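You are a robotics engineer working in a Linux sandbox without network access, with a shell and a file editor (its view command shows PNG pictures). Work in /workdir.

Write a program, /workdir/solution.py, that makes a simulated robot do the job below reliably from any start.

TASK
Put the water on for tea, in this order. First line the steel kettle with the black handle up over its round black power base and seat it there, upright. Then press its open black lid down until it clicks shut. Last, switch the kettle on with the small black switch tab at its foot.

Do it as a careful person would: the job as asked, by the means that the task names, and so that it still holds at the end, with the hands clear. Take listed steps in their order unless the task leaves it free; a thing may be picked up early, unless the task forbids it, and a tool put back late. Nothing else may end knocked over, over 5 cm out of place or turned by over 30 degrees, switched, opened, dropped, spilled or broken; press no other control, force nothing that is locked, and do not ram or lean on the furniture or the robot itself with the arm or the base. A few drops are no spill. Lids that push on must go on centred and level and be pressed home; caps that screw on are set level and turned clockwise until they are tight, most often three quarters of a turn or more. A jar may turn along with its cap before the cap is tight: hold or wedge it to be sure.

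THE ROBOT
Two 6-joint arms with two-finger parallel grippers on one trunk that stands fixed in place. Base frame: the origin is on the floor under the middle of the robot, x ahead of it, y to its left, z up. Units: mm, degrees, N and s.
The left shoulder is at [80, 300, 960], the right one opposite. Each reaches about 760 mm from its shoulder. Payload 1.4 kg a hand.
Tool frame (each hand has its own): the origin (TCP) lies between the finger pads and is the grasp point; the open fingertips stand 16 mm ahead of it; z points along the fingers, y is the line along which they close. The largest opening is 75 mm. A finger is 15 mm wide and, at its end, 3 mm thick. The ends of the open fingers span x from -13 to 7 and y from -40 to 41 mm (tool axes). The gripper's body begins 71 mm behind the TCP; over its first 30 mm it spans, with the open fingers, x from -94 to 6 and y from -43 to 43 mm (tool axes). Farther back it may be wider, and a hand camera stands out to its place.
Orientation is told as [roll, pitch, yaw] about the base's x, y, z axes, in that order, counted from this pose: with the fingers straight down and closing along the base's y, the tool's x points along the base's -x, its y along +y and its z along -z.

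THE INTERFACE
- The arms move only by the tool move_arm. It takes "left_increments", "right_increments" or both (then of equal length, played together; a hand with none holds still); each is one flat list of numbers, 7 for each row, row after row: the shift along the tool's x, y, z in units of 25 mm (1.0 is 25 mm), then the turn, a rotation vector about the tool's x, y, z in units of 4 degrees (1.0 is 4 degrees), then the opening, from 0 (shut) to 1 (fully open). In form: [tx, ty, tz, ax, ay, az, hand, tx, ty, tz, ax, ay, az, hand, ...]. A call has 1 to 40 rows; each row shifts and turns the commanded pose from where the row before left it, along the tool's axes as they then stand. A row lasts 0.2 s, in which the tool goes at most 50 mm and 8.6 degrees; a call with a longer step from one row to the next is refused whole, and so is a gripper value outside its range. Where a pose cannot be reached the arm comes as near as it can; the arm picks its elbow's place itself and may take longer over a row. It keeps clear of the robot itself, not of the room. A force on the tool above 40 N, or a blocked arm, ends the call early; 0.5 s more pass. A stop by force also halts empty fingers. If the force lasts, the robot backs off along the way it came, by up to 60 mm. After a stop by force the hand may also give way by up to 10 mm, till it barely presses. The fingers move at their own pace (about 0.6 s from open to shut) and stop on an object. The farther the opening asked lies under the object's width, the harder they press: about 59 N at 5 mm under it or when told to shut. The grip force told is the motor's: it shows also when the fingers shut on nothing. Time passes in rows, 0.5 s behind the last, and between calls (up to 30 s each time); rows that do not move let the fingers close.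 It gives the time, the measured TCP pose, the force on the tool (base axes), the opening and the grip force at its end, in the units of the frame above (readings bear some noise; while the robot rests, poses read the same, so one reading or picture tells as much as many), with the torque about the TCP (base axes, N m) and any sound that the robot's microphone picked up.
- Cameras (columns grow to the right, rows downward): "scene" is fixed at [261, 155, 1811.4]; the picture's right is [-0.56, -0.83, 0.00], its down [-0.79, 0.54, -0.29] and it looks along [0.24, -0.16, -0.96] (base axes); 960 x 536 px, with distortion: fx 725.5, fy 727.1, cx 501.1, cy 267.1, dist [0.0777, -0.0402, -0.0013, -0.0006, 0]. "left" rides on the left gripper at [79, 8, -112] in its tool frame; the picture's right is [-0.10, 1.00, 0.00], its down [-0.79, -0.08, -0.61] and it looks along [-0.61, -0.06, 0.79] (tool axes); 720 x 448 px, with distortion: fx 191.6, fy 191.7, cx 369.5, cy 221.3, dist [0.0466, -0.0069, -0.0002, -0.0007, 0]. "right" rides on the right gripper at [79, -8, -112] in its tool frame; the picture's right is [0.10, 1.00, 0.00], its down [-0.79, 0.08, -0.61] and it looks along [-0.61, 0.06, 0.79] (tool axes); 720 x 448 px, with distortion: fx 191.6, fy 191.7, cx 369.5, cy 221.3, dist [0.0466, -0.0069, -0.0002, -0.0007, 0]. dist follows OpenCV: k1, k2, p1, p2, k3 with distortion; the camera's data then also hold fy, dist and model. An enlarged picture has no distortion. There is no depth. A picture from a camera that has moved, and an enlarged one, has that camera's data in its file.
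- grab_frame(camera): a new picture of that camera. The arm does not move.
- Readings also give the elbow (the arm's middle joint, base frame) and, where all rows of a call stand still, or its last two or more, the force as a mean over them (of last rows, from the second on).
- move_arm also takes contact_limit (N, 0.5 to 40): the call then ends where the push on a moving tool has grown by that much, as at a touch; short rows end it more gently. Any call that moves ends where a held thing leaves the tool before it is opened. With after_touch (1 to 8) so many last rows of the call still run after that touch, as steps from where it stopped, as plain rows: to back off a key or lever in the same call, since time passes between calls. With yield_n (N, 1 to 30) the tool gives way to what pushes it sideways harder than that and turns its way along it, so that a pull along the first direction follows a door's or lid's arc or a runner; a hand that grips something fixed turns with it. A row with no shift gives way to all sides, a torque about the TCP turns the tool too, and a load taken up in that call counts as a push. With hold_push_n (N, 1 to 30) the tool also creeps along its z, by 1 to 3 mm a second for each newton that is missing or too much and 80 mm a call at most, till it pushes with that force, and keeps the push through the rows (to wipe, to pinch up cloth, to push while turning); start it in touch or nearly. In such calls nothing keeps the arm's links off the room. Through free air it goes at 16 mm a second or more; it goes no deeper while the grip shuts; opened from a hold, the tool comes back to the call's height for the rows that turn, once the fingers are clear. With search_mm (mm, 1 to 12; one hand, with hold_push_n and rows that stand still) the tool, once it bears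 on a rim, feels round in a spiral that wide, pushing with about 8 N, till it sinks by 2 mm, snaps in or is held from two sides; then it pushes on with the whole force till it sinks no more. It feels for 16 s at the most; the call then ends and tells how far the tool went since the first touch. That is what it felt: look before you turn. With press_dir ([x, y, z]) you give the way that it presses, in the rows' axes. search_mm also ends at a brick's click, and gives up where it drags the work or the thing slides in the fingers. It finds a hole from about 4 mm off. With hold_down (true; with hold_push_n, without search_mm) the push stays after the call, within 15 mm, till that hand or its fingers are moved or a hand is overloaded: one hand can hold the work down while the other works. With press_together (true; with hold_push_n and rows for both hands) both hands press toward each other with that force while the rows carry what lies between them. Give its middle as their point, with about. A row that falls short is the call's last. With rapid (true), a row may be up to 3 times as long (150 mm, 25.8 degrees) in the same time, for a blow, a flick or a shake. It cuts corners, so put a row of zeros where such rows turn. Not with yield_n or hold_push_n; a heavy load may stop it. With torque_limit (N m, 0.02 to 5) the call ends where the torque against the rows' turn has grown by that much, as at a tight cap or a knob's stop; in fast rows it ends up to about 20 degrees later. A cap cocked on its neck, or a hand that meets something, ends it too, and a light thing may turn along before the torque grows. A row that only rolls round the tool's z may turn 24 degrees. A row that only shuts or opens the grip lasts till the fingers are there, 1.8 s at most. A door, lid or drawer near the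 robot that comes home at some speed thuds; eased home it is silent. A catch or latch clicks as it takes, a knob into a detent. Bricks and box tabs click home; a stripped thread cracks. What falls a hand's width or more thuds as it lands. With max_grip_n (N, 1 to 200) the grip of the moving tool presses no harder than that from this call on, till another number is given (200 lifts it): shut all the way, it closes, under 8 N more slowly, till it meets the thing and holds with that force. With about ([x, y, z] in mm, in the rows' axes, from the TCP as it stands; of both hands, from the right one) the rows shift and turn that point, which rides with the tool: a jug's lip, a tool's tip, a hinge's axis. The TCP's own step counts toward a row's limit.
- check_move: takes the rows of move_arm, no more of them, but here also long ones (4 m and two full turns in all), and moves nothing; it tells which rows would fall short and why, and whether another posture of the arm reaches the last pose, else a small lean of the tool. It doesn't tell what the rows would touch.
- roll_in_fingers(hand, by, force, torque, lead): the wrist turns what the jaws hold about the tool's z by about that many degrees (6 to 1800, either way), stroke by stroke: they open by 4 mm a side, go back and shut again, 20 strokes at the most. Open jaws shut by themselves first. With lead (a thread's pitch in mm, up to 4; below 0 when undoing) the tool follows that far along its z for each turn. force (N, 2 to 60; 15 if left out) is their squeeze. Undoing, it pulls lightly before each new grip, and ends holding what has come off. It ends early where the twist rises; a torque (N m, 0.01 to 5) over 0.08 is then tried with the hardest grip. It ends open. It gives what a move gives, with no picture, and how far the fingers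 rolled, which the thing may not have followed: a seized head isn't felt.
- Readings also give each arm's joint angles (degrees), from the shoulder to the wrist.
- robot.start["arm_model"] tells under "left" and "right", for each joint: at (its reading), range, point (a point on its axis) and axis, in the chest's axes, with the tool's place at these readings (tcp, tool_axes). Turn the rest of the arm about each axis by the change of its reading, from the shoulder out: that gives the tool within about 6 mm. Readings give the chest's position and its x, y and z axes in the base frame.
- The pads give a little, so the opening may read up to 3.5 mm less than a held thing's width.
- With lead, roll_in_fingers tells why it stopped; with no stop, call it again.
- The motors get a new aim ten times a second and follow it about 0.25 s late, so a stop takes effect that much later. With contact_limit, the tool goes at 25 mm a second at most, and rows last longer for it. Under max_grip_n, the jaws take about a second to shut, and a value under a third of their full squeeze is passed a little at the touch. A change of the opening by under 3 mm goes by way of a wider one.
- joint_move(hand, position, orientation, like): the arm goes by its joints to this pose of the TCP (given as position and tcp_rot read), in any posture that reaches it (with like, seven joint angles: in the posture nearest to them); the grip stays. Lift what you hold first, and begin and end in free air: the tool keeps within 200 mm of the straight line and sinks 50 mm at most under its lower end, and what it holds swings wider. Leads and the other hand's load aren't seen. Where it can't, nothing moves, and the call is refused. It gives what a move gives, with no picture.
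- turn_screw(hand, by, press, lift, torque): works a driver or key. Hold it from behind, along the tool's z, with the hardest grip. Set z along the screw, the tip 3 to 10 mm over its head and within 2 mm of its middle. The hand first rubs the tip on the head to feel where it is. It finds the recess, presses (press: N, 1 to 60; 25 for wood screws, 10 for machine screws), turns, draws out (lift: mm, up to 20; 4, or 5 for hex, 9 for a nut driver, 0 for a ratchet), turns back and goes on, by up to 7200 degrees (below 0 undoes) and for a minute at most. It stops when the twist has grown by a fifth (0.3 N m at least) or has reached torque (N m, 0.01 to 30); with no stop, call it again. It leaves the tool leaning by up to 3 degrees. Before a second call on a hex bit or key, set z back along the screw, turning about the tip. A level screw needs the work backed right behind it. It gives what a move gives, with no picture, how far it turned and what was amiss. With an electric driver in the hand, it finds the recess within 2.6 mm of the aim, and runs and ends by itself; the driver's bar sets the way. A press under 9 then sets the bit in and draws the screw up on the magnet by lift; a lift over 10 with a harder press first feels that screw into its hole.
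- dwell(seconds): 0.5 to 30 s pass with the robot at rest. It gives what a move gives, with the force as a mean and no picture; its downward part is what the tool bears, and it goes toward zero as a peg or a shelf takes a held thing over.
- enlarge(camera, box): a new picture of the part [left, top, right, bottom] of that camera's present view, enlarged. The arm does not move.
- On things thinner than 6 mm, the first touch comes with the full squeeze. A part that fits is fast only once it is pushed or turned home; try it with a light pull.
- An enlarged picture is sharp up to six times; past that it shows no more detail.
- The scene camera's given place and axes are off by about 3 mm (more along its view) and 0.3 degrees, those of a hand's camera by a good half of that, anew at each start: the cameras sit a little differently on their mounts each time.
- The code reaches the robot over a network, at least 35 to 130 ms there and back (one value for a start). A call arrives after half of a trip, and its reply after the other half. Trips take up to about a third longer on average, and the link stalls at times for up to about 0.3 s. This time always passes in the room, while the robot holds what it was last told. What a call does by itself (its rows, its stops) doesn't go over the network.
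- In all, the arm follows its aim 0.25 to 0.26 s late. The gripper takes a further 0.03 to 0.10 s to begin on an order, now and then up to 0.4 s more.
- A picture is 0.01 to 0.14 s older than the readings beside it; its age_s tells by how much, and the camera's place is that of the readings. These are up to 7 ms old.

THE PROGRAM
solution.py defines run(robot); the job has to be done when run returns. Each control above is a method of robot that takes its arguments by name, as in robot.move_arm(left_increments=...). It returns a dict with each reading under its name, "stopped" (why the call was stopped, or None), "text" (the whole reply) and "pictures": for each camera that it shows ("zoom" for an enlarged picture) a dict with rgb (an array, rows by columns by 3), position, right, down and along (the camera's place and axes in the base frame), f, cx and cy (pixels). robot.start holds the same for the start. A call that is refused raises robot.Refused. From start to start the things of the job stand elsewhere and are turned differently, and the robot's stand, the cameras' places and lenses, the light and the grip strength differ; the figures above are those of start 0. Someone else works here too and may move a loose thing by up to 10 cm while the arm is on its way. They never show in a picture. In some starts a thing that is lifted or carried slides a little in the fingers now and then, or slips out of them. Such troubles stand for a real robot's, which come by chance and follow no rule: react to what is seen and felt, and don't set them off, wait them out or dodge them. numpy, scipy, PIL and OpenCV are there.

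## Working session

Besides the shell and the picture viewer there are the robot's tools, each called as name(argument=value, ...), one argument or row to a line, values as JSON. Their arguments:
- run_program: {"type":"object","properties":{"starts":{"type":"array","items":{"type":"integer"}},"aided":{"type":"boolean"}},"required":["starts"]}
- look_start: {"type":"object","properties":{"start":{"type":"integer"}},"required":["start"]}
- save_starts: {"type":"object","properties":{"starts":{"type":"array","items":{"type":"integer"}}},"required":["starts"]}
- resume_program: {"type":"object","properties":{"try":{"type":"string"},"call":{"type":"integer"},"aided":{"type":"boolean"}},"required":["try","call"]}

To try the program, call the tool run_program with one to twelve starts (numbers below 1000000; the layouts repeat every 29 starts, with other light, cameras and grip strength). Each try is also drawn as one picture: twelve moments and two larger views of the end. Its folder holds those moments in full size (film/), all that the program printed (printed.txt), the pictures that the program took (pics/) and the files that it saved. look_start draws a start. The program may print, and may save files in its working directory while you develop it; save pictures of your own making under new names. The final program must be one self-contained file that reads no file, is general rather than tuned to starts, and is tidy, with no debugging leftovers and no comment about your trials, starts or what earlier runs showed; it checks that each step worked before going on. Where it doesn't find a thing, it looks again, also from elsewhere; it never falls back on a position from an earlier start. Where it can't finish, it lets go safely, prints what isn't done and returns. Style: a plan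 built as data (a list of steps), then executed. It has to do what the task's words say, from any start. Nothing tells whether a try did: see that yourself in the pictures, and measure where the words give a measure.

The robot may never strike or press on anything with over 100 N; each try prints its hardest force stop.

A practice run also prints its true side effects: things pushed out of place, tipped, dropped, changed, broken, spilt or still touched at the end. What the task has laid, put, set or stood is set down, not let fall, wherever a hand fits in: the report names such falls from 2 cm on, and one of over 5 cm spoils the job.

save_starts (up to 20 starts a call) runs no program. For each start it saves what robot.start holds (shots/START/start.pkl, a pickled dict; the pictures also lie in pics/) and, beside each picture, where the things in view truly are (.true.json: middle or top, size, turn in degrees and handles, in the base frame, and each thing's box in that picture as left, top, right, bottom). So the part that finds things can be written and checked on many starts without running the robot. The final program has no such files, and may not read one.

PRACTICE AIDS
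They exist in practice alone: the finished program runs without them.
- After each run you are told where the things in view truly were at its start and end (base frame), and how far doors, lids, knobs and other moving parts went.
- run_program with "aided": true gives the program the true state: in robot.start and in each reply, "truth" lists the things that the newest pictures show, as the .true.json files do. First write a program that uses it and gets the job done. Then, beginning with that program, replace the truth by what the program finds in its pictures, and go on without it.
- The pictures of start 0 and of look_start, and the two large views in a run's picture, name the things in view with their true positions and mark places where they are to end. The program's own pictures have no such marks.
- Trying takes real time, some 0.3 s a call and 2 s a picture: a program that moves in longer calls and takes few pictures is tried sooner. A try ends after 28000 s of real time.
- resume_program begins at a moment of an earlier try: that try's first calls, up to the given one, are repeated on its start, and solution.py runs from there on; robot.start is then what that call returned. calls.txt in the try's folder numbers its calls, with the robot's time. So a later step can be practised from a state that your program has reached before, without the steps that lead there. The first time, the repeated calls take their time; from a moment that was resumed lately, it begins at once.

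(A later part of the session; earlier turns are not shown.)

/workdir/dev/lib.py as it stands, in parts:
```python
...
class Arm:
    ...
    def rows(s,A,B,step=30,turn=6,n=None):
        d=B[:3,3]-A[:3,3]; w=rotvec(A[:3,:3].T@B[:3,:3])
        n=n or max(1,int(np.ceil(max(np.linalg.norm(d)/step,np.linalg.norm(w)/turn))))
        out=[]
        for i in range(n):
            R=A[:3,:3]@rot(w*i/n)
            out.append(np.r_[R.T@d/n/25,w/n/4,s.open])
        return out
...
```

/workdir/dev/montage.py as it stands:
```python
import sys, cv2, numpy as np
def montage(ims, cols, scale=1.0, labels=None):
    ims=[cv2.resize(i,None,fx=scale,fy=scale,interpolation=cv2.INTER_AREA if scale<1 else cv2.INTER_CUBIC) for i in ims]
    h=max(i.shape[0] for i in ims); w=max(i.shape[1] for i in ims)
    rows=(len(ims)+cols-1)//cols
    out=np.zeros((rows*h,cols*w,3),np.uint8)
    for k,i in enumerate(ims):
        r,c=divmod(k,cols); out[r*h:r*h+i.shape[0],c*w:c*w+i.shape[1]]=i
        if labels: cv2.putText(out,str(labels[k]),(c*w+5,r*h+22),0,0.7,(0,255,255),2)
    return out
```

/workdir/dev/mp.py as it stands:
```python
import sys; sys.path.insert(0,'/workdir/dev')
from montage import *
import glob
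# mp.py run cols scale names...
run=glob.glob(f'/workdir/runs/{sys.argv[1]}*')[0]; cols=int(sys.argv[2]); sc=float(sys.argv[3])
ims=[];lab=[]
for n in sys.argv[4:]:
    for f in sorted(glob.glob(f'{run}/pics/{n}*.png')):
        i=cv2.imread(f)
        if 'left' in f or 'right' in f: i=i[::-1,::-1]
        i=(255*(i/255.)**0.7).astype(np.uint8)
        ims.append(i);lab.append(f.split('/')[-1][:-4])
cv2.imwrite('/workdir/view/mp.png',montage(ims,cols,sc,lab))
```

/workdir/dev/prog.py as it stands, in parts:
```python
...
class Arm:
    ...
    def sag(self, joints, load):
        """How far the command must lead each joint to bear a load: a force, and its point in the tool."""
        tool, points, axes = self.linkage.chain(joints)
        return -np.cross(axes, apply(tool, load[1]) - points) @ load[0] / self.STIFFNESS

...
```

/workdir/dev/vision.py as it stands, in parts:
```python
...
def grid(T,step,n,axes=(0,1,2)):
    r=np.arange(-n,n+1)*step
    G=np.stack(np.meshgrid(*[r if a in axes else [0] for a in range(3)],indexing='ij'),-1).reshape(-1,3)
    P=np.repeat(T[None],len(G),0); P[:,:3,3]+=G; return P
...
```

```bash
cd /workdir; cat > dev/lg.sh <<'E'
# lg.sh run: compact log
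for f in /workdir/runs/$1*/log.txt; do echo "== $f"; sed -e 's/ bias .*//' -e 's/ lid 82//' -e 's/  */ /g' -e 's/ gap 25.*//' $f; done
E
sh dev/lg.sh 023_start18; sh dev/lg.sh 023_start12 | grep -v "watch False.* B[0-9/.]* |.*off \[-\?[0-9]\{3\}" | cut -c1-210
```

```text
== /workdir/runs/023_start18/log.txt
[0s] survey K134/0.97 B87/0.97 | true h 0 tilt 0.1 off [-161.7 -212.7] | est h -0 tilt 0.4/0.0 off [-162.4 -214.3]
[14s] survey B89/0.99 | true h 0 tilt 0.1 off [-161.7 -212.7] | est h 0 tilt 0.4/0.0 off [-162.4 -214.3]
[16s] approach_handle | true h 0 tilt 0.1 off [-161.7 -212.7] | est h 0 tilt 0.4/0.0 off [-162.4 -214.3] grasp [2] q [ 8. 35. 87. 27. 22. 9.]
[21s] close_in K95/0.70 K84/0.67 | true h 0 tilt 0.1 off [-161.7 -212.7] | est h 0 tilt 0.4/0.0 off [-162.4 -214.3] | hand [138.1 -29.7 198.4]
[24s] close_in K84/0.71 | true h 0 tilt 0.1 off [-161.7 -212.7] | est h 0 tilt 0.4/0.0 off [-162.4 -214.3] | hand [112.9 -11.4 183.5]
[26s] close_in K81/0.73 | true h 0 tilt 0.1 off [-161.7 -212.7] | est h 0 tilt 0.4/0.0 off [-162.4 -214.3] | hand [ 98.1 0.2 179.8]
[28s] take_handle K85/0.74 | true h -0 tilt 0.1 off [-162.5 -213.3] | est h 0 tilt 0.4/0.0 off [-162.4 -214.3] | hand [ 95.9 -2.3 177.1] slid [-0.7 0.4 -1.4]
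[31s] lift_kettle | true h 12 tilt 0.2 off [-160.5 -214. ] | est h 20 tilt 2.3/0.0 off [-153.9 -218.4] | hand [ 93.5 -4.7 193.2] slid [-0.7 0.4 -1.4] gap 24.9
[31s] watch False K86/0.75 K95/0.96 B78/0.87 | true h 12 tilt 0.2 off [-160.5 -214. ] | est h 13 tilt 0.1/0.0 off [-161.2 -214.7] | hand [ 96.2 -2.9 177.4] slid [-0.9 1.2 -1.2] gap 24.9
[32s] watch False K81/0.70 K76/0.83 B80/0.89 | true h 56 tilt 3.0 off [-146.7 -219.6] | est h 57 tilt 3.1/0.0 off [-147.3 -220.1] | hand [ 95.8 -2.2 177.7] slid [-1. 1.3 -1.2] gap 24.9
[34s] watch False K94/0.82 K90/0.86 B80/0.89 | true h 49 tilt 2.1 off [-121.8 -199.5] | est h 49 tilt 2.1/0.0 off [-122.9 -200.7] | hand [ 95.8 -1.4 178.2] slid [-1.1 1.4 -1.2] gap 24.9
[36s] watch False K90/0.78 K95/0.97 B79/0.88 | true h 45 tilt 0.7 off [-102.1 -172.1] | est h 44 tilt 0.7/0.0 off [-103. -173.4] | hand [ 95.5 -2.5 177.9] slid [-1.1 1.3 -1. ] gap 24.9
[37s] watch False K88/0.77 K90/0.94 B66/0.86 | true h 46 tilt 0.6 off [ -81.9 -143. ] | est h 44 tilt 0.5/0.0 off [ -83.7 -144.1] | hand [ 94.9 -2. 178.4] slid [-1.3 1.3 -1.1] gap 24.9
[39s] watch False K91/0.79 K90/0.96 B50/0.78 | true h 45 tilt 0.2 off [ -63.6 -114.6] | est h 46 tilt 0.3/0.0 off [ -65. -115.6] | hand [ 95. -2.1 178.5] slid [-1.2 1.3 -1. ] gap 24.9
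[41s] watch False K93/0.81 K97/0.96 | true h 42 tilt 0.3 off [-48.7 -87.1] | est h 40 tilt 0.2/0.0 off [-49.7 -88.5] | hand [ 94.5 -2.1 178.3] slid [-1.2 1.2 -0.9] gap 24.9
[42s] watch False K91/0.79 K96/0.97 | true h 42 tilt 0.5 off [-33.9 -57. ] | est h 39 tilt 0.4/0.0 off [-34.9 -58.8] | hand [ 95.1 -2. 177.9] slid [-1. 1.5 -1. ] gap 24.9
[44s] watch True K88/0.77 K96/0.98 B21/0.84 | true h 47 tilt 0.9 off [-19.6 -25.5] | est h 43 tilt 0.8/0.3 off [-17.8 -24.3] | hand [ 94.5 -2.2 177.5] slid [-1.1 1.5 -1. ] gap 24.9
[45s] watch True K96/0.83 K96/0.99 B28/0.90 | true h 40 tilt 1.3 off [-6.1 0.5] | est h 36 tilt 1.5/0.4 off [-4.8 0.6] | hand [ 93.7 -2.2 177.9] slid [-0.8 1.6 -0.9] gap 24.9
[47s] watch True K94/0.82 K97/0.99 B24/0.92 | true h 57 tilt 1.9 off [ 8. -6.7] | est h 53 tilt 1.7/0.3 off [ 8.6 -5.7] | hand [ 94.7 -1.7 178.3] slid [-0.9 1.5 -1. ] gap 24.9
[48s] watch True K95/0.83 K93/0.98 B29/0.85 | true h 38 tilt 1.3 off [-8.1 -1.5] | est h 34 tilt 1.8/0.5 off [-6.9 -1.3] | hand [ 94.1 -2. 177.7] slid [-1. 1.4 -1. ] gap 24.9
[50s] watch True K95/0.83 K94/0.99 B25/0.93 | true h 55 tilt 1.8 off [ 6.9 -3. ] | est h 52 tilt 1.5/0.3 off [ 7.5 -2.8] | hand [ 95. -1.4 178.1] slid [-1. 1.6 -1. ] gap 24.9
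[51s] watch True K95/0.83 K94/0.99 B30/0.91 | true h 37 tilt 1.8 off [-9.2 0.3] | est h 34 tilt 1.9/0.3 off [-8.2 0.9] | hand [ 94.6 -1.6 177.3] slid [-0.9 1.5 -0.9] gap 24.9
[53s] watch True K95/0.83 K96/0.99 B27/0.90 | true h 43 tilt 0.7 off [-5. 0.4] | est h 39 tilt 0.3/0.2 off [-4.6 0.3] | hand [ 94.2 -1.7 177.3] slid [-1. 1.5 -0.9] gap 24.9
[54s] watch True K95/0.83 K96/0.99 B26/0.90 | true h 47 tilt 0.8 off [-5.5 0.3] | est h 43 tilt 0.7/0.3 off [-4.2 0.3] | hand [ 94.5 -1.9 178. ] slid [-0.9 1.6 -1. ] gap 24.9
[56s] watch True K94/0.82 K99/0.99 B25/0.93 | true h 53 tilt 1.4 off [ 5.3 -1.5] | est h 50 tilt 1.2/0.4 off [ 5.6 -1.1] | hand [ 94.4 -2.2 177.7] slid [-0.9 1.5 -0.9] gap 24.9
[58s] watch True K96/0.83 K95/0.98 B27/0.90 | true h 41 tilt 1.0 off [-4.8 0.5] | est h 36 tilt 1.4/0.4 off [-3.5 0.3] | hand [ 94. -1.7 177.9] slid [-1. 1.4 -1. ] gap 24.9
[59s] watch True K94/0.82 K95/0.99 B25/0.89 | true h 49 tilt 1.8 off [7.8 2. ] | est h 46 tilt 1.6/0.3 off [8.5 2.1] | hand [ 94.4 -1.8 177.9] slid [-0.9 1.7 -0.9] gap 24.9
[61s] watch True K96/0.83 K84/0.98 B32/0.91 | true h 23 tilt 2.5 off [-11.2 5.6] | est h 19 tilt 2.7/0.7 off [-9.7 6.1] | hand [ 94.3 -1.7 177.5] slid [-0.9 1.6 -0.9] gap 24.9
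[62s] watch True K95/0.83 K96/0.99 B24/0.89 | true h 42 tilt 1.0 off [ 4.8 -3.8] | est h 38 tilt 0.8/0.1 off [ 5.4 -3.3] | hand [ 94.7 -1.6 177.6] slid [-0.9 1.6 -1. ] gap 24.9
[64s] watch True K94/0.82 K99/1.00 B32/0.89 | true h 30 tilt 1.2 off [-5.9 -0.7] | est h 26 tilt 1.3/0.3 off [-4.1 -0.1] | hand [ 93.9 -1.6 178.2] slid [-0.9 1.7 -0.9] gap 24.9
[65s] watch True K93/0.81 K97/1.00 B22/0.88 | true h 41 tilt 1.9 off [ 6.1 -5.4] | est h 38 tilt 1.7/0.1 off [ 7.3 -4.8] | hand [ 94.3 -1.8 177.8] slid [-0.9 1.5 -0.9] gap 24.9
[67s] watch True K95/0.83 K92/0.99 B34/0.89 | true h 20 tilt 1.7 off [-8.9 0.5] | est h 17 tilt 1.9/0.5 off [-7.8 1.1] | hand [ 94.3 -1.5 177.8] slid [-0.9 1.6 -0.8] gap 24.9
[68s] watch True K95/0.83 K96/0.98 B25/0.86 | true h 35 tilt 0.4 off [ 2.7 -2.7] | est h 31 tilt 0.6/0.2 off [ 4. -2.5] | hand [ 94.4 -1.4 177.8] slid [-1. 1.4 -1. ] gap 24.9
[70s] watch True K94/0.82 K97/0.99 B35/0.90 | true h 26 tilt 1.0 off [-3.9 0.5] | est h 23 tilt 0.9/0.5 off [-2.7 0.3] | hand [ 93.3 -1.1 177.4] slid [-1. 1.3 -0.9] gap 24.9
[77s] set_down | true h 16 tilt 0.3 off [-1.1 -1. ] | est h 7 tilt 1.7/0.5 off [-5.8 -0.9] | hand [ 93.1 -1.2 177.4]
[80s] leave_handle K96/0.86 | true h 16 tilt 0.3 off [-1.1 -1. ] | est h 7 tilt 1.7/0.5 off [-5.8 -0.9] | hand [168.9 -52.4 209.9]
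[80s] is_seated True K121/0.88 K136/0.97 B47/0.96 | true h 16 tilt 0.3 off [-1.1 -1. ] | est h 13 tilt 0.2/0.4 off [-0.3 -0.8] | hand [168.6 -51.1 213.4]
[87s] look_at_lid K121/0.86 K125/0.86 | true h 16 tilt 0.3 off [-1.1 -1. ] | est h 13 tilt 0.2/0.4 off [-0.3 -0.8] | hand [162.4 2. 298.2]
[90s] close_in K126/0.86 | true h 16 tilt 0.3 off [-1.1 -1. ] | est h 13 tilt 0.2/0.4 off [-0.3 -0.8] | hand [129.1 -8.2 287.7]
[92s] reply ['heard: click']
[100s] press | true h 16 tilt 0.3 off [-1.1 -1. ] lid -0 | est h 13 tilt 0.2/0.4 off [-0.3 -0.8] | hand [-12.6 -6.2 259.1]
[102s] shut_lid | true h 16 tilt 0.3 off [-1.1 -1. ] lid -0 | est h 13 tilt 0.2/0.4 off [-0.3 -0.8] | hand [124.9 -5.7 307.1]
[102s] look_at_lid K135/0.88 K106/0.74 | true h 16 tilt 0.3 off [-1.1 -1. ] lid -0 | est h 13 tilt 0.2/0.4 off [-0.3 -0.8] | hand [121.2 -5.6 308. ]
[102s] lid_is_shut True | true h 16 tilt 0.3 off [-1.1 -1. ] lid -0 | est h 13 tilt 0.2/0.4 off [-0.3 -0.8] | hand [121.2 -5.6 308. ]
[112s] close_in K96/0.84 K71/0.77 K80/0.85 | true h 16 tilt 0.3 off [-1.1 -1. ] lid -0 | est h 13 tilt 0.2/0.4 off [-0.3 -0.8] | hand [ 64.9 -112.3 73.7]
[113s] close_in K73/0.81 | true h 16 tilt 0.3 off [-1.1 -1. ] lid -0 | est h 13 tilt 0.2/0.4 off [-0.3 -0.8] | hand [ 62.6 -109. 52.5]
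[115s] reply ['heard: click']
[117s] press | true h 16 tilt 0.3 off [-1.1 -1. ] lid -0 | est h 13 tilt 0.2/0.4 off [-0.3 -0.8] | hand [ 62.8 -107.4 55. ]
[117s] press_tab | true h 16 tilt 0.3 off [-1.1 -1. ] lid -0 | est h 13 tilt 0.2/0.4 off [-0.3 -0.8] | hand [ 62.8 -107.4 55. ]
[117s] lamp_is_lit True K69/0.77 | true h 16 tilt 0.3 off [-1.1 -1. ] lid -0 | est h 13 tilt 0.2/0.4 off [-0.3 -0.8] | hand [ 61.2 -108.6 54.6]
[119s] real 223 cpu 27
== /workdir/runs/023_start12/log.txt
[0s] survey K155/0.95 B69/0.77 | true h -0 tilt 0.2 off [-192.7 -159.1] | est h -0 tilt 0.5/0.0 off [-192.2 -161.7]
[16s] survey B74/0.82 | true h -0 tilt 0.2 off [-192.7 -159.1] | est h -1 tilt 0.4/0.0 off [-191.9 -161.8]
[19s] approach_handle | true h -0 tilt 0.2 off [-192.7 -159.1] | est h -1 tilt 0.4/0.0 off [-191.9 -161.8] grasp [1] q [ 55. 1. 150. -39. 137. 89.]
[22s] close_in K102/0.87 K112/0.88 | true h -0 tilt 0.2 off [-192.7 -159.1] | est h -1 tilt 0.4/0.0 off [-191.9 -161.8] | hand [137.8 -34.4 192.4]
[23s] close_in K104/0.87 | true h -0 tilt 0.2 off [-192.7 -159.1] | est h -1 tilt 0.4/0.0 off [-191.9 -161.8] | hand [111.2 -12.9 184. ]
[25s] close_in K96/0.86 | true h -0 tilt 0.2 off [-192.7 -159.1] | est h -1 tilt 0.4/0.0 off [-191.9 -161.8] | hand [ 97.2 0.8 180.3]
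[27s] take_handle K97/0.83 | true h -0 tilt 0.2 off [-193. -159.2] | est h -1 tilt 0.4/0.0 off [-191.9 -161.8] | hand [ 95.7 -1.4 178.9] slid [-1.8 1.3 -0.8] gap 26.3
[29s] lift_kettle | true h 21 tilt 2.3 off [-187.7 -168.4] | est h 30 tilt 2.6/0.0 off [-180.5 -166.5] | hand [ 94. 4.5 206.6] slid [-1.8 1.3 -0.8]
[35s] watch False K98/0.84 K94/1.00 B38/0.58 | true h 55 tilt 2.5 off [ -89.9 -101.6] | est h 55 tilt 2.3/0.0 off [ -90.5 -103.3] | hand [ 96.2 -1.3 178.6] slid [-2.7 3.2 -1.5]
[36s] watch False K97/0.84 K91/1.00 | true h 35 tilt 1.6 off [-74.5 -72.3] | est h 36 tilt 1.6/0.0 off [-75.3 -73.9] | hand [ 95.8 -1.2 179.3] slid [-2.6 3.3 -1.6]
[38s] watch False K95/0.82 K84/0.99 | true h 50 tilt 1.8 off [-42.1 -51.7] | est h 51 tilt 1.9/0.0 off [-43.1 -53.6] | hand [ 96.2 -1.4 178.6] slid [-2.6 3.2 -1.5]
[39s] watch True K100/0.86 K84/0.99 B19/0.95 | true h 36 tilt 1.2 off [-25.8 -24.2] | est h 36 tilt 1.1/0.2 off [-26.6 -26.5] | hand [ 95.4 -1.2 179. ] slid [-2.6 3. -1.6]
[40s] watch True K101/0.87 K78/0.96 B29/0.88 | true h 47 tilt 1.2 off [ -7.2 -16. ] | est h 47 tilt 1.2/0.9 off [ -7. -16.4] | hand [ 95.7 -1.8 178.9] slid [-2.6 3.3 -1.5]
[42s] watch True K101/0.87 K79/0.89 B38/0.88 | true h 36 tilt 2.5 off [-6. 3.7] | est h 35 tilt 2.2/0.8 off [-4.6 4. ] | hand [ 96.4 -1.3 179.3] slid [-2.6 3.4 -1.5]
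[43s] watch False K101/0.87 K77/0.94 B11/0.29 | true h 53 tilt 1.4 off [8.2 0.7] | est h 53 tilt 1.3/0.8 off [8.7 1.3] | hand [ 95.4 -1.8 179.1] slid [-2.6 3.2 -1.5]
[53s] set_down | true h 16 tilt 0.1 off [-0.3 -1.7] | est h 7 tilt 1.8/0.8 off [-4.9 0.7] | hand [ 95.4 -1.8 179.3]
[57s] let_go | true h 16 tilt 0.1 off [-0.3 -1.7] | est h 7 tilt 1.8/0.8 off [-4.9 0.7] | hand [165.5 -60.4 200.7]
[57s] survey B27/0.77 | true h 16 tilt 0.1 off [-0.3 -1.7] | est h 11 tilt 0.4/0.8 off [ 2.7 -1. ] | hand [165.5 -60.4 200.7]
[60s] survey B27/0.77 | true h 16 tilt 0.1 off [-0.3 -1.7] | est h 11 tilt 0.4/0.8 off [ 2.7 -1. ] | hand [200.5 -88.4 375.8]
[61s] approach_handle | true h 16 tilt 0.1 off [-0.3 -1.7] | est h 11 tilt 0.4/0.8 off [ 2.7 -1. ] | hand [163.5 -63.8 180.9] grasp [0] q [ 13. 20. 133. -52. 98. 81.]
[65s] close_in K101/0.85 K99/0.83 | true h 16 tilt 0.1 off [-0.3 -1.7] | est h 11 tilt 0.4/0.8 off [ 2.7 -1. ] | hand [134.3 -38.6 189.9]
[66s] close_in K101/0.86 | true h 16 tilt 0.1 off [-0.3 -1.7] | est h 11 tilt 0.4/0.8 off [ 2.7 -1. ] | hand [112.8 -12.9 183.9]
[70s] close_in K95/0.85 | true h 16 tilt 0.1 off [-0.3 -1.7] | est h 11 tilt 0.4/0.8 off [ 2.7 -1. ] | hand [ 96.7 -0.3 179.3]
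[72s] take_handle K98/0.84 | true h 16 tilt 0.2 off [-0.2 -2.2] | est h 11 tilt 0.4/0.8 off [ 2.7 -1. ] | hand [ 95.2 -2. 178.4] slid [-1.2 1. -0.4] gap 26.1
[74s] lift_kettle | true h 30 tilt 1.5 off [ 2.3 -5.4] | est h 39 tilt 2.8/0.8 off [13.4 -1.1] | hand [ 94.4 1.7 202.5] slid [-1.2 1. -0.4]
[74s] watch True K99/0.85 K77/0.96 B37/0.88 | true h 32 tilt 1.9 off [ 3.5 -6.3] | est h 29 tilt 1.4/1.0 off [ 3.6 -4.4] | hand [ 95.4 -2.2 178. ] slid [-2.1 2.7 -0.8]
[76s] watch False K99/0.85 K79/0.96 B14/0.61 | true h 63 tilt 2.4 off [11.3 -6.4] | est h 61 tilt 2.3/1.0 off [11.5 -5. ] | hand [ 94.7 -2. 179.1] slid [-1.9 2.8 -0.8]
[77s] watch True K100/0.85 K79/0.94 B26/0.87 | true h 50 tilt 1.1 off [2.8 2.7] | est h 49 tilt 0.8/0.6 off [5.4 3.4] | hand [ 94.8 -2.3 178.6] slid [-1.9 2.9 -0.8]
[78s] watch False K101/0.86 K75/0.96 B16/0.39 | true h 49 tilt 1.1 off [2.7 1.6] | est h 50 tilt 0.8/0.6 off [5.4 2.6] | hand [ 94.7 -2. 179.2] slid [-1.9 3. -0.8]
[88s] set_down | true h 16 tilt 0.2 off [-1.2 -0.2] | est h 6 tilt 1.7/0.6 off [-3.7 1.6] | hand [ 94.6 -2.1 179.2]
[91s] let_go | true h 16 tilt 0.2 off [-1.2 -0.2] | est h 6 tilt 1.7/0.6 off [-3.7 1.6] | hand [161.5 -67.1 192. ]
[91s] survey B25/0.69 | true h 16 tilt 0.2 off [-1.2 -0.2] | est h 11 tilt 0.4/0.6 off [4. 0.] | hand [161.5 -67.1 192. ]
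[94s] survey B27/0.77 | true h 16 tilt 0.2 off [-1.2 -0.2] | est h 12 tilt 0.4/0.6 off [4. 0.] | hand [199.1 -88.8 378.8]
[96s] approach_handle | true h 16 tilt 0.2 off [-1.2 -0.2] | est h 12 tilt 0.4/0.6 off [4. 0.] | hand [162.2 -63.4 179.8] grasp [0] q [ 12. 20. 132. -51. 98. 80.]
[100s] close_in K99/0.84 K105/0.85 | true h 16 tilt 0.2 off [-1.2 -0.2] | est h 12 tilt 0.4/0.6 off [4. 0.] | hand [137. -36.4 191.3]
[102s] close_in K102/0.87 | true h 16 tilt 0.2 off [-1.2 -0.2] | est h 12 tilt 0.4/0.6 off [4. 0.] | hand [111.2 -13.4 184.5]
[104s] close_in K92/0.83 | true h 16 tilt 0.2 off [-1.2 -0.2] | est h 12 tilt 0.4/0.6 off [4. 0.] | hand [ 98.2 0.8 179.6]
[106s] take_handle K94/0.82 | true h 16 tilt 0.2 off [-3.1 0.1] | est h 12 tilt 0.4/0.6 off [4. 0.] | hand [ 95.4 -1.7 178.2] slid [-1. 1. -2.5] gap 26.0
[109s] lift_kettle | true h 32 tilt 1.1 off [ 1. -1.9] | est h 41 tilt 2.9/0.6 off [16. 2.6] | hand [ 93. 1.4 203.3] slid [-1. 1. -2.5]
[109s] watch True K93/0.84 K93/0.98 B38/0.88 | true h 35 tilt 1.4 off [ 2.1 -2.9] | est h 30 tilt 1.3/0.8 off [ 1.4 -1.6] | hand [ 94.9 -1.6 177.1] slid [-1.7 2.8 -3. ]
[110s] watch False K91/0.82 K79/0.96 B14/0.64 | true h 55 tilt 2.6 off [14.4 -3. ] | est h 51 tilt 2.6/0.8 off [13. -1.7] | hand [ 95.6 -1.8 179.2] slid [-1.6 2.7 -3. ]
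[122s] set_down | true h 16 tilt 0.2 off [ 4.3 -1.3] | est h 4 tilt 1.3/0.8 off [ 5. -0.4] | hand [ 96. -1.6 178. ]
[126s] let_go | true h 16 tilt 0.2 off [ 4.3 -1.3] | est h 4 tilt 1.3/0.8 off [ 5. -0.4] | hand [160. -69.6 191.9]
[126s] survey B27/0.75 | true h 16 tilt 0.2 off [ 4.3 -1.3] | est h 8 tilt 0.4/0.8 off [ 6.1 -0.4] | hand [160. -69.6 191.9]
[128s] survey B27/0.77 | true h 16 tilt 0.2 off [ 4.3 -1.3] | est h 9 tilt 0.5/0.8 off [ 5.8 -0.4] | hand [193.4 -75.1 391. ]
[130s] approach_handle | true h 16 tilt 0.2 off [ 4.3 -1.3] | est h 9 tilt 0.5/0.8 off [ 5.8 -0.4] | hand [165.4 -53.9 182.7] grasp [0] q [ 14. 22. 130. -50. 100. 81.]
[134s] close_in K100/0.85 K101/0.84 | true h 16 tilt 0.2 off [ 4.3 -1.3] | est h 9 tilt 0.5/0.8 off [ 5.8 -0.4] | hand [134.9 -38.1 188.4]
[136s] close_in K101/0.86 | true h 16 tilt 0.2 off [ 4.3 -1.3] | est h 9 tilt 0.5/0.8 off [ 5.8 -0.4] | hand [111.7 -13.4 182.4]
[138s] close_in K94/0.83 | true h 16 tilt 0.2 off [ 4.3 -1.3] | est h 9 tilt 0.5/0.8 off [ 5.8 -0.4] | hand [ 97. 0.4 180.3]
[140s] take_handle K95/0.81 | true h 16 tilt 0.1 off [ 2.8 -1.5] | est h 9 tilt 0.5/0.8 off [ 5.8 -0.4] | hand [ 95.7 -1.7 178.6] slid [-1.3 0.9 -1.8] gap 26.3
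[143s] lift_kettle | true h 33 tilt 1.8 off [ 7.1 -6.6] | est h 40 tilt 3.1/0.8 off [17.9 -1.1] | hand [ 94.9 2.7 205.4] slid [-1.3 0.9 -1.8] gap 26.0
[143s] watch True K96/0.83 K86/0.98 B37/0.90 | true h 37 tilt 2.2 off [ 8.7 -6.9] | est h 32 tilt 1.8/0.9 off [ 9.1 -5.8] | hand [ 95.4 -1.9 177.8] slid [-2. 2.8 -2.2] gap 26.0
[144s] watch True K96/0.83 K79/0.94 B18/0.82 | true h 67 tilt 2.6 off [12.3 -5.6] | est h 66 tilt 2.5/0.3 off [13.7 -4.6] | hand [ 95.4 -2. 178.9] slid [-2. 2.8 -2.2] gap 26.0
[145s] watch True K98/0.84 K80/0.95 B40/0.93 | true h 41 tilt 0.7 off [-5.1 3.3] | est h 41 tilt 0.5/0.9 off [-3.9 3.7] | hand [ 95.3 -2.1 178.7] slid [-2. 2.9 -2.2] gap 26.0
[147s] watch True K99/0.85 K82/0.95 B38/0.93 | true h 43 tilt 1.0 off [-1.6 -1.1] | est h 41 tilt 0.9/0.8 off [-1. -0.1] | hand [ 95.5 -2.6 178.9] slid [-1.9 2.9 -2.2] gap 26.0
[148s] watch True K97/0.84 K79/0.95 B23/0.88 | true h 46 tilt 2.0 off [ 7.4 -2.3] | est h 45 tilt 1.7/0.6 off [ 8.9 -1.2] | hand [ 95.4 -1.9 178.8] slid [-1.9 2.9 -2.2] gap 26.0
[149s] watch True K98/0.84 K82/0.93 B38/0.93 | true h 25 tilt 2.0 off [-9. 1.1] | est h 24 tilt 2.0/0.9 off [-7.4 1.7] | hand [ 94.7 -2. 179. ] slid [-2. 3. -2.2] gap 26.0
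[151s] watch True K98/0.84 K80/0.96 B28/0.90 | true h 41 tilt 1.3 off [ 4.3 -0.8] | est h 40 tilt 1.1/0.8 off [5.8 0.1] | hand [ 94.9 -2.2 178.6] slid [-2. 2.9 -2.3] gap 26.0
[152s] watch True K99/0.85 K95/0.86 B35/0.85 | true h 22 tilt 4.5 off [-11.7 -1.7] | est h 20 tilt 4.2/0.6 off [-10.5 -1.2] | hand [ 96.4 -2.4 178.5] slid [-1.5 5.2 -0.4] gap 26.2
[154s] watch True K99/0.85 K77/0.93 B16/0.67 | true h 43 tilt 2.2 off [11.2 -0.9] | est h 46 tilt 2.1/0.1 off [ 7.7 -1.1] | hand [ 96.7 -2.4 178.9] slid [-1.4 5.1 -0.4] gap 26.2
[155s] watch True K97/0.84 K83/0.97 B41/0.89 | true h 18 tilt 0.6 off [1.1 0.3] | est h 17 tilt 0.2/0.8 off [2.2 1.3] | hand [ 96.7 -2.1 178.4] slid [-1.5 5. -0.4] gap 26.2
[156s] watch True K97/0.84 K85/0.98 B37/0.88 | true h 18 tilt 2.2 off [-6.3 -3.1] | est h 17 tilt 1.7/0.8 off [-4.6 -2.3] | hand [ 96.7 -2.2 178.6] slid [-1.5 5.1 -0.4] gap 26.2
[157s] watch True K99/0.85 K82/0.96 B32/0.94 | true h 32 tilt 1.2 off [ 3.8 -2.3] | est h 30 tilt 1.1/0.9 off [ 5.3 -1.6] | hand [ 96.7 -2.3 178.1] slid [-1.4 5.1 -0.4] gap 26.2
[165s] set_down | true h 16 tilt 0.1 off [-0.3 1.3] | est h 5 tilt 2.0/0.9 off [-4.7 1.5] | hand [ 96.5 -2.4 178.2]
[168s] leave_handle K96/0.84 | true h 16 tilt 0.1 off [-0.3 1.3] | est h 5 tilt 2.0/0.9 off [-4.7 1.5] | hand [164.1 -64.4 198. ]
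[168s] is_seated True K105/0.86 K145/0.94 B43/0.96 | true h 16 tilt 0.1 off [-0.3 1.3] | est h 14 tilt 0.3/0.5 off [1.3 2.8] | hand [163.1 -66.7 198.2]
[174s] look_at_lid K124/0.87 K125/0.87 | true h 16 tilt 0.1 off [-0.3 1.3] | est h 14 tilt 0.3/0.5 off [1.3 2.8] | hand [164.2 -11.7 307.7]
[176s] close_in K125/0.86 | true h 16 tilt 0.1 off [-0.3 1.3] | est h 14 tilt 0.3/0.5 off [1.3 2.8] | hand [128.4 -6.9 284.2]
[178s] reply ['heard: click']
[186s] press | true h 16 tilt 0.1 off [-0.3 1.3] lid -0 | est h 14 tilt 0.3/0.5 off [1.3 2.8] | hand [-11.6 -6.1 252.1]
[188s] shut_lid | true h 16 tilt 0.1 off [-0.3 1.3] lid -0 | est h 14 tilt 0.3/0.5 off [1.3 2.8] | hand [126. -4.7 311.3]
[188s] look_at_lid K133/0.87 K108/0.75 | true h 16 tilt 0.1 off [-0.3 1.3] lid -0 | est h 14 tilt 0.3/0.5 off [1.3 2.8] | hand [121.6 -6.5 312.1]
[188s] lid_is_shut True | true h 16 tilt 0.1 off [-0.3 1.3] lid -0 | est h 14 tilt 0.3/0.5 off [1.3 2.8] | hand [121.6 -6.5 312.1]
[196s] close_in TROUBLE the hand does not see the kettle where it was K83/0.70 K53/0.52 K54/0.53 | true h 16 tilt 0.1 off [-0.3 1.3] lid -0 | est h 14 tilt 0.3/0.5 off [1.3 2.8] | hand [ 66.6 -113.6 73.8]
[196s] press_tab TROUBLE the hand does not see the kettle where it was | true h 16 tilt 0.1 off [-0.3 1.3] lid -0 | est h 14 tilt 0.3/0.5 off [1.3 2.8] | hand [ 66.6 -113.6 73.8]
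[200s] let_go | true h 16 tilt 0.1 off [-0.3 1.3] lid -0 | est h 14 tilt 0.3/0.5 off [1.3 2.8] | hand [ 98. -157.8 149.6]
[205s] close_in TROUBLE the hand does not see the kettle where it was K80/0.69 K55/0.54 K60/0.58 | true h 16 tilt 0.1 off [-0.3 1.3] lid -0 | est h 14 tilt 0.3/0.5 off [1.3 2.8] | hand [ 65. -114. 75.2]
[205s] press_tab TROUBLE the hand does not see the kettle where it was | true h 16 tilt 0.1 off [-0.3 1.3] lid -0 | est h 14 tilt 0.3/0.5 off [1.3 2.8] | hand [ 65. -114. 75.2]
[208s] let_go | true h 16 tilt 0.1 off [-0.3 1.3] lid -0 | est h 14 tilt 0.3/0.5 off [1.3 2.8] | hand [ 95.3 -157.5 152. ]
[212s] close_in TROUBLE the hand does not see the kettle where it was K90/0.76 K53/0.52 K58/0.58 | true h 16 tilt 0.1 off [-0.3 1.3] lid -0 | est h 14 tilt 0.3/0.5 off [1.3 2.8] | hand [ 66.4 -113. 74.3]
[212s] press_tab TROUBLE the hand does not see the kettle where it was | true h 16 tilt 0.1 off [-0.3 1.3] lid -0 | est h 14 tilt 0.3/0.5 off [1.3 2.8] | hand [ 66.4 -113. 74.3]
[216s] let_go | true h 16 tilt 0.1 off [-0.3 1.3] lid -0 | est h 14 tilt 0.3/0.5 off [1.3 2.8] | hand [ 96.6 -156.9 150.6]
[216s] real 366 cpu 40
```

```bash
cd /workdir; cat > dev/an2.py <<'E'
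import numpy as np,sys,glob
np.set_printoptions(precision=1,suppress=True,linewidth=220)
import matplotlib; matplotlib.use('Agg')
import matplotlib.pyplot as plt
fs=sum([sorted(glob.glob(f'/workdir/runs/{a}*/joints.txt')) for a in sys.argv[1:]],[])
fig,ax=plt.subplots(len(fs),6,figsize=(20,3.6*len(fs)),squeeze=False)
for r,f in enumerate(fs):
    L=[l.split() for l in open(f)]
    D=np.array([[float(x) for x in l[1:]] for l in L if float(l[2])<-12])
    t=D[:,0]; before,aim,after,sag,bias=(D[:,2+6*i:8+6*i] for i in range(5))
    for k in range(6):
        ax[r,k].scatter(np.clip((after-before)[:,k],-4,4),(aim-after-sag)[:,k],c=np.arange(len(t)),cmap='jet',s=18); ax[r,k].grid(); ax[r,k].set_title(f'j{k+1} sag {sag[:,k].min():.1f}..{sag[:,k].max():.1f}')
plt.tight_layout(); plt.savefig('/workdir/view/an2.png',dpi=70)
E
python3 dev/an2.py 023
```

```text
Traceback (most recent call last):
  File "/workdir/dev/an2.py", line 3, in <module>
    import matplotlib; matplotlib.use('Agg')
    ^^^^^^^^^^^^^^^^^
ModuleNotFoundError: No module named 'matplotlib'
```

```bash
cd /workdir; cat > dev/an2.py <<'E'
import numpy as np,sys,glob,cv2
np.set_printoptions(precision=1,suppress=True,linewidth=220)
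fs=sum([sorted(glob.glob(f'/workdir/runs/{a}*/joints.txt')) for a in sys.argv[1:]],[])
W=260; rows=[]
for r,f in enumerate(fs):
    L=[l.split() for l in open(f)]
    D=np.array([[float(x) for x in l[1:]] for l in L if float(l[2])<-12])
    t=D[:,0]; before,aim,after,sag,bias=(D[:,2+6*i:8+6*i] for i in range(5)); ims=[]
    for k in range(6):
        im=np.full((W,W,3),255,np.uint8); x=np.clip((after-before)[:,k],-3.8,3.8); y=(aim-after-sag)[:,k]; ys=4 if k>2 else 2
        for g in range(-4,5):
            cv2.line(im,(int(W/2+g*W/8),0),(int(W/2+g*W/8),W),(0,0,0) if g==0 else (220,220,220),1); cv2.line(im,(0,int(W/2-g*W/2/ys)),(W,int(W/2-g*W/2/ys)),(0,0,0) if g==0 else (220,220,220),1)
        cols=cv2.applyColorMap(np.linspace(0,255,len(t)).astype(np.uint8)[None],cv2.COLORMAP_JET)[0]
        for a,b,c in zip(x,y,cols): cv2.circle(im,(int(W/2+a*W/8),int(W/2-b*W/2/ys)),3,c.tolist(),-1)
        cv2.putText(im,f'j{k+1} sag {sag[:,k].min():.1f}..{sag[:,k].max():.1f}',(4,W-8),0,.5,(0,0,0)); cv2.rectangle(im,(0,0),(W-1,W-1),(0,0,255)); ims.append(im)
    rows.append(np.hstack(ims))
cv2.imwrite('/workdir/view/an2.png',np.vstack(rows))
E
python3 dev/an2.py 023
```

```text
(no output)
```

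View /workdir/view/an2.png

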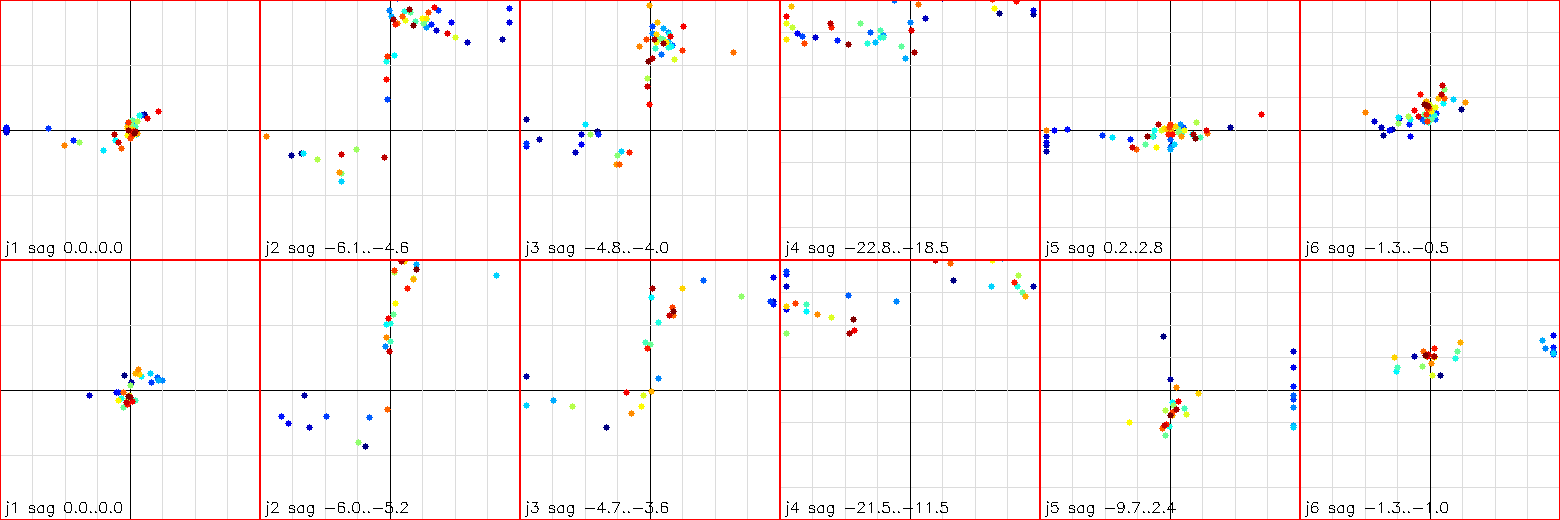

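```bash
cd /workdir; cat > dev/an3.py <<'E'
import numpy as np,sys,glob
np.set_printoptions(precision=2,suppress=True,linewidth=220)
fs=sum([sorted(glob.glob(f'/workdir/runs/{a}*/joints.txt')) for a in sys.argv[1:]],[])
for f in fs:
  L=[l.split() for l in open(f)]
  for name,sel in (('loaded',lambda l: float(l[2])<-12),('free joint',lambda l: float(l[2])==0 and l[0]=='j'),('free line',lambda l: float(l[2])==0 and l[0]=='l')):
    D=np.array([[float(x) for x in l[1:]] for l in L if sel(l)])
    before,aim,after,sag,bias=(D[:,2+6*i:8+6*i] for i in range(5)); out=[]
    for k in range(6):
        d=(after-before)[:,k]; y=(aim-after-sag)[:,k]; p,m=y[d>.25],y[d<-.25]
        out.append(f'j{k+1} mid {(np.median(p)+np.median(m))/2:+.2f} f {(np.median(p)-np.median(m))/2:.2f} sd {1.48*np.median(abs(np.r_[p-np.median(p),m-np.median(m)])):.2f}' if len(p) and len(m) else f'j{k+1} -')
    print(f.split('/')[-2],name,' | '.join(out))
E
python3 dev/an3.py 023; awk '$3<-12{printf "%s d%.1f aim %.1f q %.1f sag %.1f lag %.1f\n",$2,$19-$7,$13,$19,$25,$13-$19-$25}' runs/023_start18/joints.txt | sed -n 8,26p
```

```text
023_start12 loaded j1 mid +0.08 f 0.15 sd 0.13 | j2 mid +0.66 f 1.04 sd 0.17 | j3 mid +0.57 f 0.78 sd 0.18 | j4 mid +3.60 f 0.65 sd 0.46 | j5 mid -0.12 f 0.08 sd 0.24 | j6 mid +0.61 f 0.33 sd 0.21
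023_start12 free joint j1 mid -0.02 f 0.14 sd 0.08 | j2 mid +0.11 f 0.34 sd 0.21 | j3 mid -0.01 f 0.40 sd 0.17 | j4 mid -0.07 f 0.12 sd 0.35 | j5 mid -0.02 f 0.22 sd 0.29 | j6 mid -0.01 f 0.27 sd 0.19
023_start12 free line j1 mid -0.03 f 0.17 sd 0.07 | j2 mid -0.00 f 0.73 sd 0.14 | j3 mid -0.09 f 0.56 sd 0.20 | j4 mid -0.06 f 0.51 sd 0.42 | j5 mid -0.01 f 0.20 sd 0.17 | j6 mid -0.03 f 0.40 sd 0.19
023_start18 loaded j1 mid +0.06 f 0.14 sd 0.08 | j2 mid +0.67 f 1.14 sd 0.17 | j3 mid +0.54 f 0.78 sd 0.20 | j4 mid +2.93 f 0.41 sd 0.46 | j5 mid -0.66 f 0.35 sd 0.37 | j6 mid +1.02 f 0.17 sd 0.22
023_start18 free joint j1 mid +0.04 f 0.17 sd 0.04 | j2 mid +0.35 f 0.14 sd 0.33 | j3 mid -0.06 f 0.29 sd 0.40 | j4 mid +0.23 f 0.24 sd 0.24 | j5 mid -0.01 f 0.41 sd 0.18 | j6 mid +0.05 f 0.26 sd 0.12
023_start18 free line j1 mid -0.03 f 0.22 sd 0.08 | j2 mid -0.06 f 0.75 sd 0.25 | j3 mid -0.11 f 0.33 sd 0.23 | j4 mid -0.15 f 0.29 sd 0.51 | j5 mid +0.01 f 0.37 sd 0.23 | j6 mid +0.01 f 0.32 sd 0.07
42.1 d-0.4 aim -40.8 q -22.0 sag -21.5 lag 2.7
43.7 d2.8 aim -36.1 q -19.2 sag -21.0 lag 4.1
45.2 d2.5 aim -33.5 q -16.6 sag -20.1 lag 3.2
46.7 d-3.2 aim -38.3 q -19.8 sag -20.8 lag 2.4
48.1 d3.3 aim -33.3 q -16.5 sag -20.0 lag 3.2
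49.8 d-3.2 aim -37.8 q -19.7 sag -20.7 lag 2.6
51.4 d3.5 aim -33.1 q -16.2 sag -19.9 lag 3.0
53.0 d-4.3 aim -39.2 q -20.5 sag -20.5 lag 1.7
54.5 d3.3 aim -33.9 q -17.2 sag -20.2 lag 3.5
55.9 d-2.4 aim -38.0 q -19.6 sag -20.6 lag 2.2
57.7 d2.5 aim -33.2 q -17.1 sag -20.1 lag 4.0
59.2 d-4.4 aim -39.7 q -21.5 sag -20.8 lag 2.6
60.6 d3.5 aim -34.7 q -17.9 sag -19.7 lag 2.9
62.2 d-2.8 aim -39.0 q -20.8 sag -20.6 lag 2.3
63.6 d1.2 aim -35.7 q -19.5 sag -20.1 lag 3.9
65.2 d-3.5 aim -41.2 q -23.1 sag -20.8 lag 2.7
66.7 d3.2 aim -36.4 q -19.9 sag -19.9 lag 3.3
68.3 d-1.7 aim -40.2 q -21.6 sag -20.5 lag 1.8
69.7 d0.8 aim -36.9 q -20.8 sag -20.1 lag 4.0
```

```bash
cd /workdir; grep -n "grab\|enlarge" runs/023_start12/calls.txt | awk '{printf "%s:%s:%s ", $1,$2,substr($4,1,1)}' | sed 's/[0-9]*:\([0-9]*:[0-9.]*:\)/\1/g'; echo; ls runs/023_start12/pics | grep png | tr '\n' ' ' | sed 's/.png//g'
```

```text
1:0.1:g 8:16.3:g 12:20.5:g 14:21.9:g 16:23.3:g 18:24.9:g 20:26.8:g 24:29.3:g 25:29.6:e 27:30.9:g 28:31.1:e 30:32.4:g 31:32.6:e 33:33.7:g 34:34.0:e 36:35.1:g 37:35.3:e 39:36.5:g 40:36.8:e 42:37.8:g 43:38.0:e 45:39.1:g 46:39.4:e 48:40.5:g 49:40.7:e 51:41.8:g 52:42.1:e 54:43.1:g 55:43.4:e 70:56.9:g 73:59.8:g 76:62.9:g 79:65.1:g 81:66.5:g 85:69.7:g 87:71.7:g 91:74.2:g 92:74.6:e 94:75.7:g 95:76.0:e 97:77.0:g 98:77.3:e 100:78.3:g 101:78.7:e 115:91.5:g 118:94.0:g 121:97.1:g 125:100.0:g 128:102.1:g 130:103.8:g 132:105.9:g 136:108.6:g 137:108.9:e 139:109.9:g 140:110.1:e 158:126.0:g 161:128.5:g 164:131.6:g 167:133.8:g 170:135.9:g 173:138.3:g 175:140.2:g 179:142.8:g 180:143.1:e 182:144.1:g 183:144.3:e 185:145.4:g 186:145.7:e 188:146.8:g 189:147.0:e 191:148.1:g 192:148.3:e 194:149.4:g 195:149.7:e 197:150.8:g 198:151.1:e 200:152.1:g 201:152.5:e 203:153.6:g 204:153.8:e 206:154.9:g 207:155.1:e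 209:156.2:g 210:156.5:e 212:157.5:g 213:157.8:e 222:165.4:g 225:168.0:g 226:168.3:e 231:173.6:g 234:176.2:g 242:188.1:g 249:194.1:g 252:196.4:g 257:201.6:g 261:204.7:g 266:209.9:g 269:212.3:g 
000_left 000_right 000_scene 001_scene 009_scene 013_left 016_left 018_left 020_left 022_left 027_left 028_zoom 030_left 031_zoom 033_left 034_zoom 037_left 038_zoom 040_left 041_zoom 043_left 044_zoom 046_left 047_zoom 050_left 051_zoom 053_left 054_zoom 056_left 057_zoom 059_left 060_zoom 078_scene 081_scene 084_left 088_left 090_left 094_left 097_left 101_left 102_zoom 104_left 105_zoom 108_left 109_zoom 111_left 112_zoom 128_scene 131_scene 134_left 139_left 142_left 144_left 147_left 151_left 152_zoom 154_left 155_zoom 176_scene 179_scene 182_left 185_left 189_left 192_left 194_left 198_left 199_zoom 202_left 203_zoom 205_left 206_zoom 208_left 209_zoom 211_left 212_zoom 214_left 215_zoom 218_left 219_zoom 221_left 222_zoom 224_left 225_zoom 227_left 228_zoom 230_left 231_zoom 233_left 234_zoom 244_left 248_left 249_zoom 254_left 257_left 267_left 274_left 277_left 283_left 287_left 293_left 296_left 
```

```bash
cd /workdir; python3 dev/mp.py 023_start12 2 1.0 059_left 111_left 274_left 277_left
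```

```text
(no output)
```

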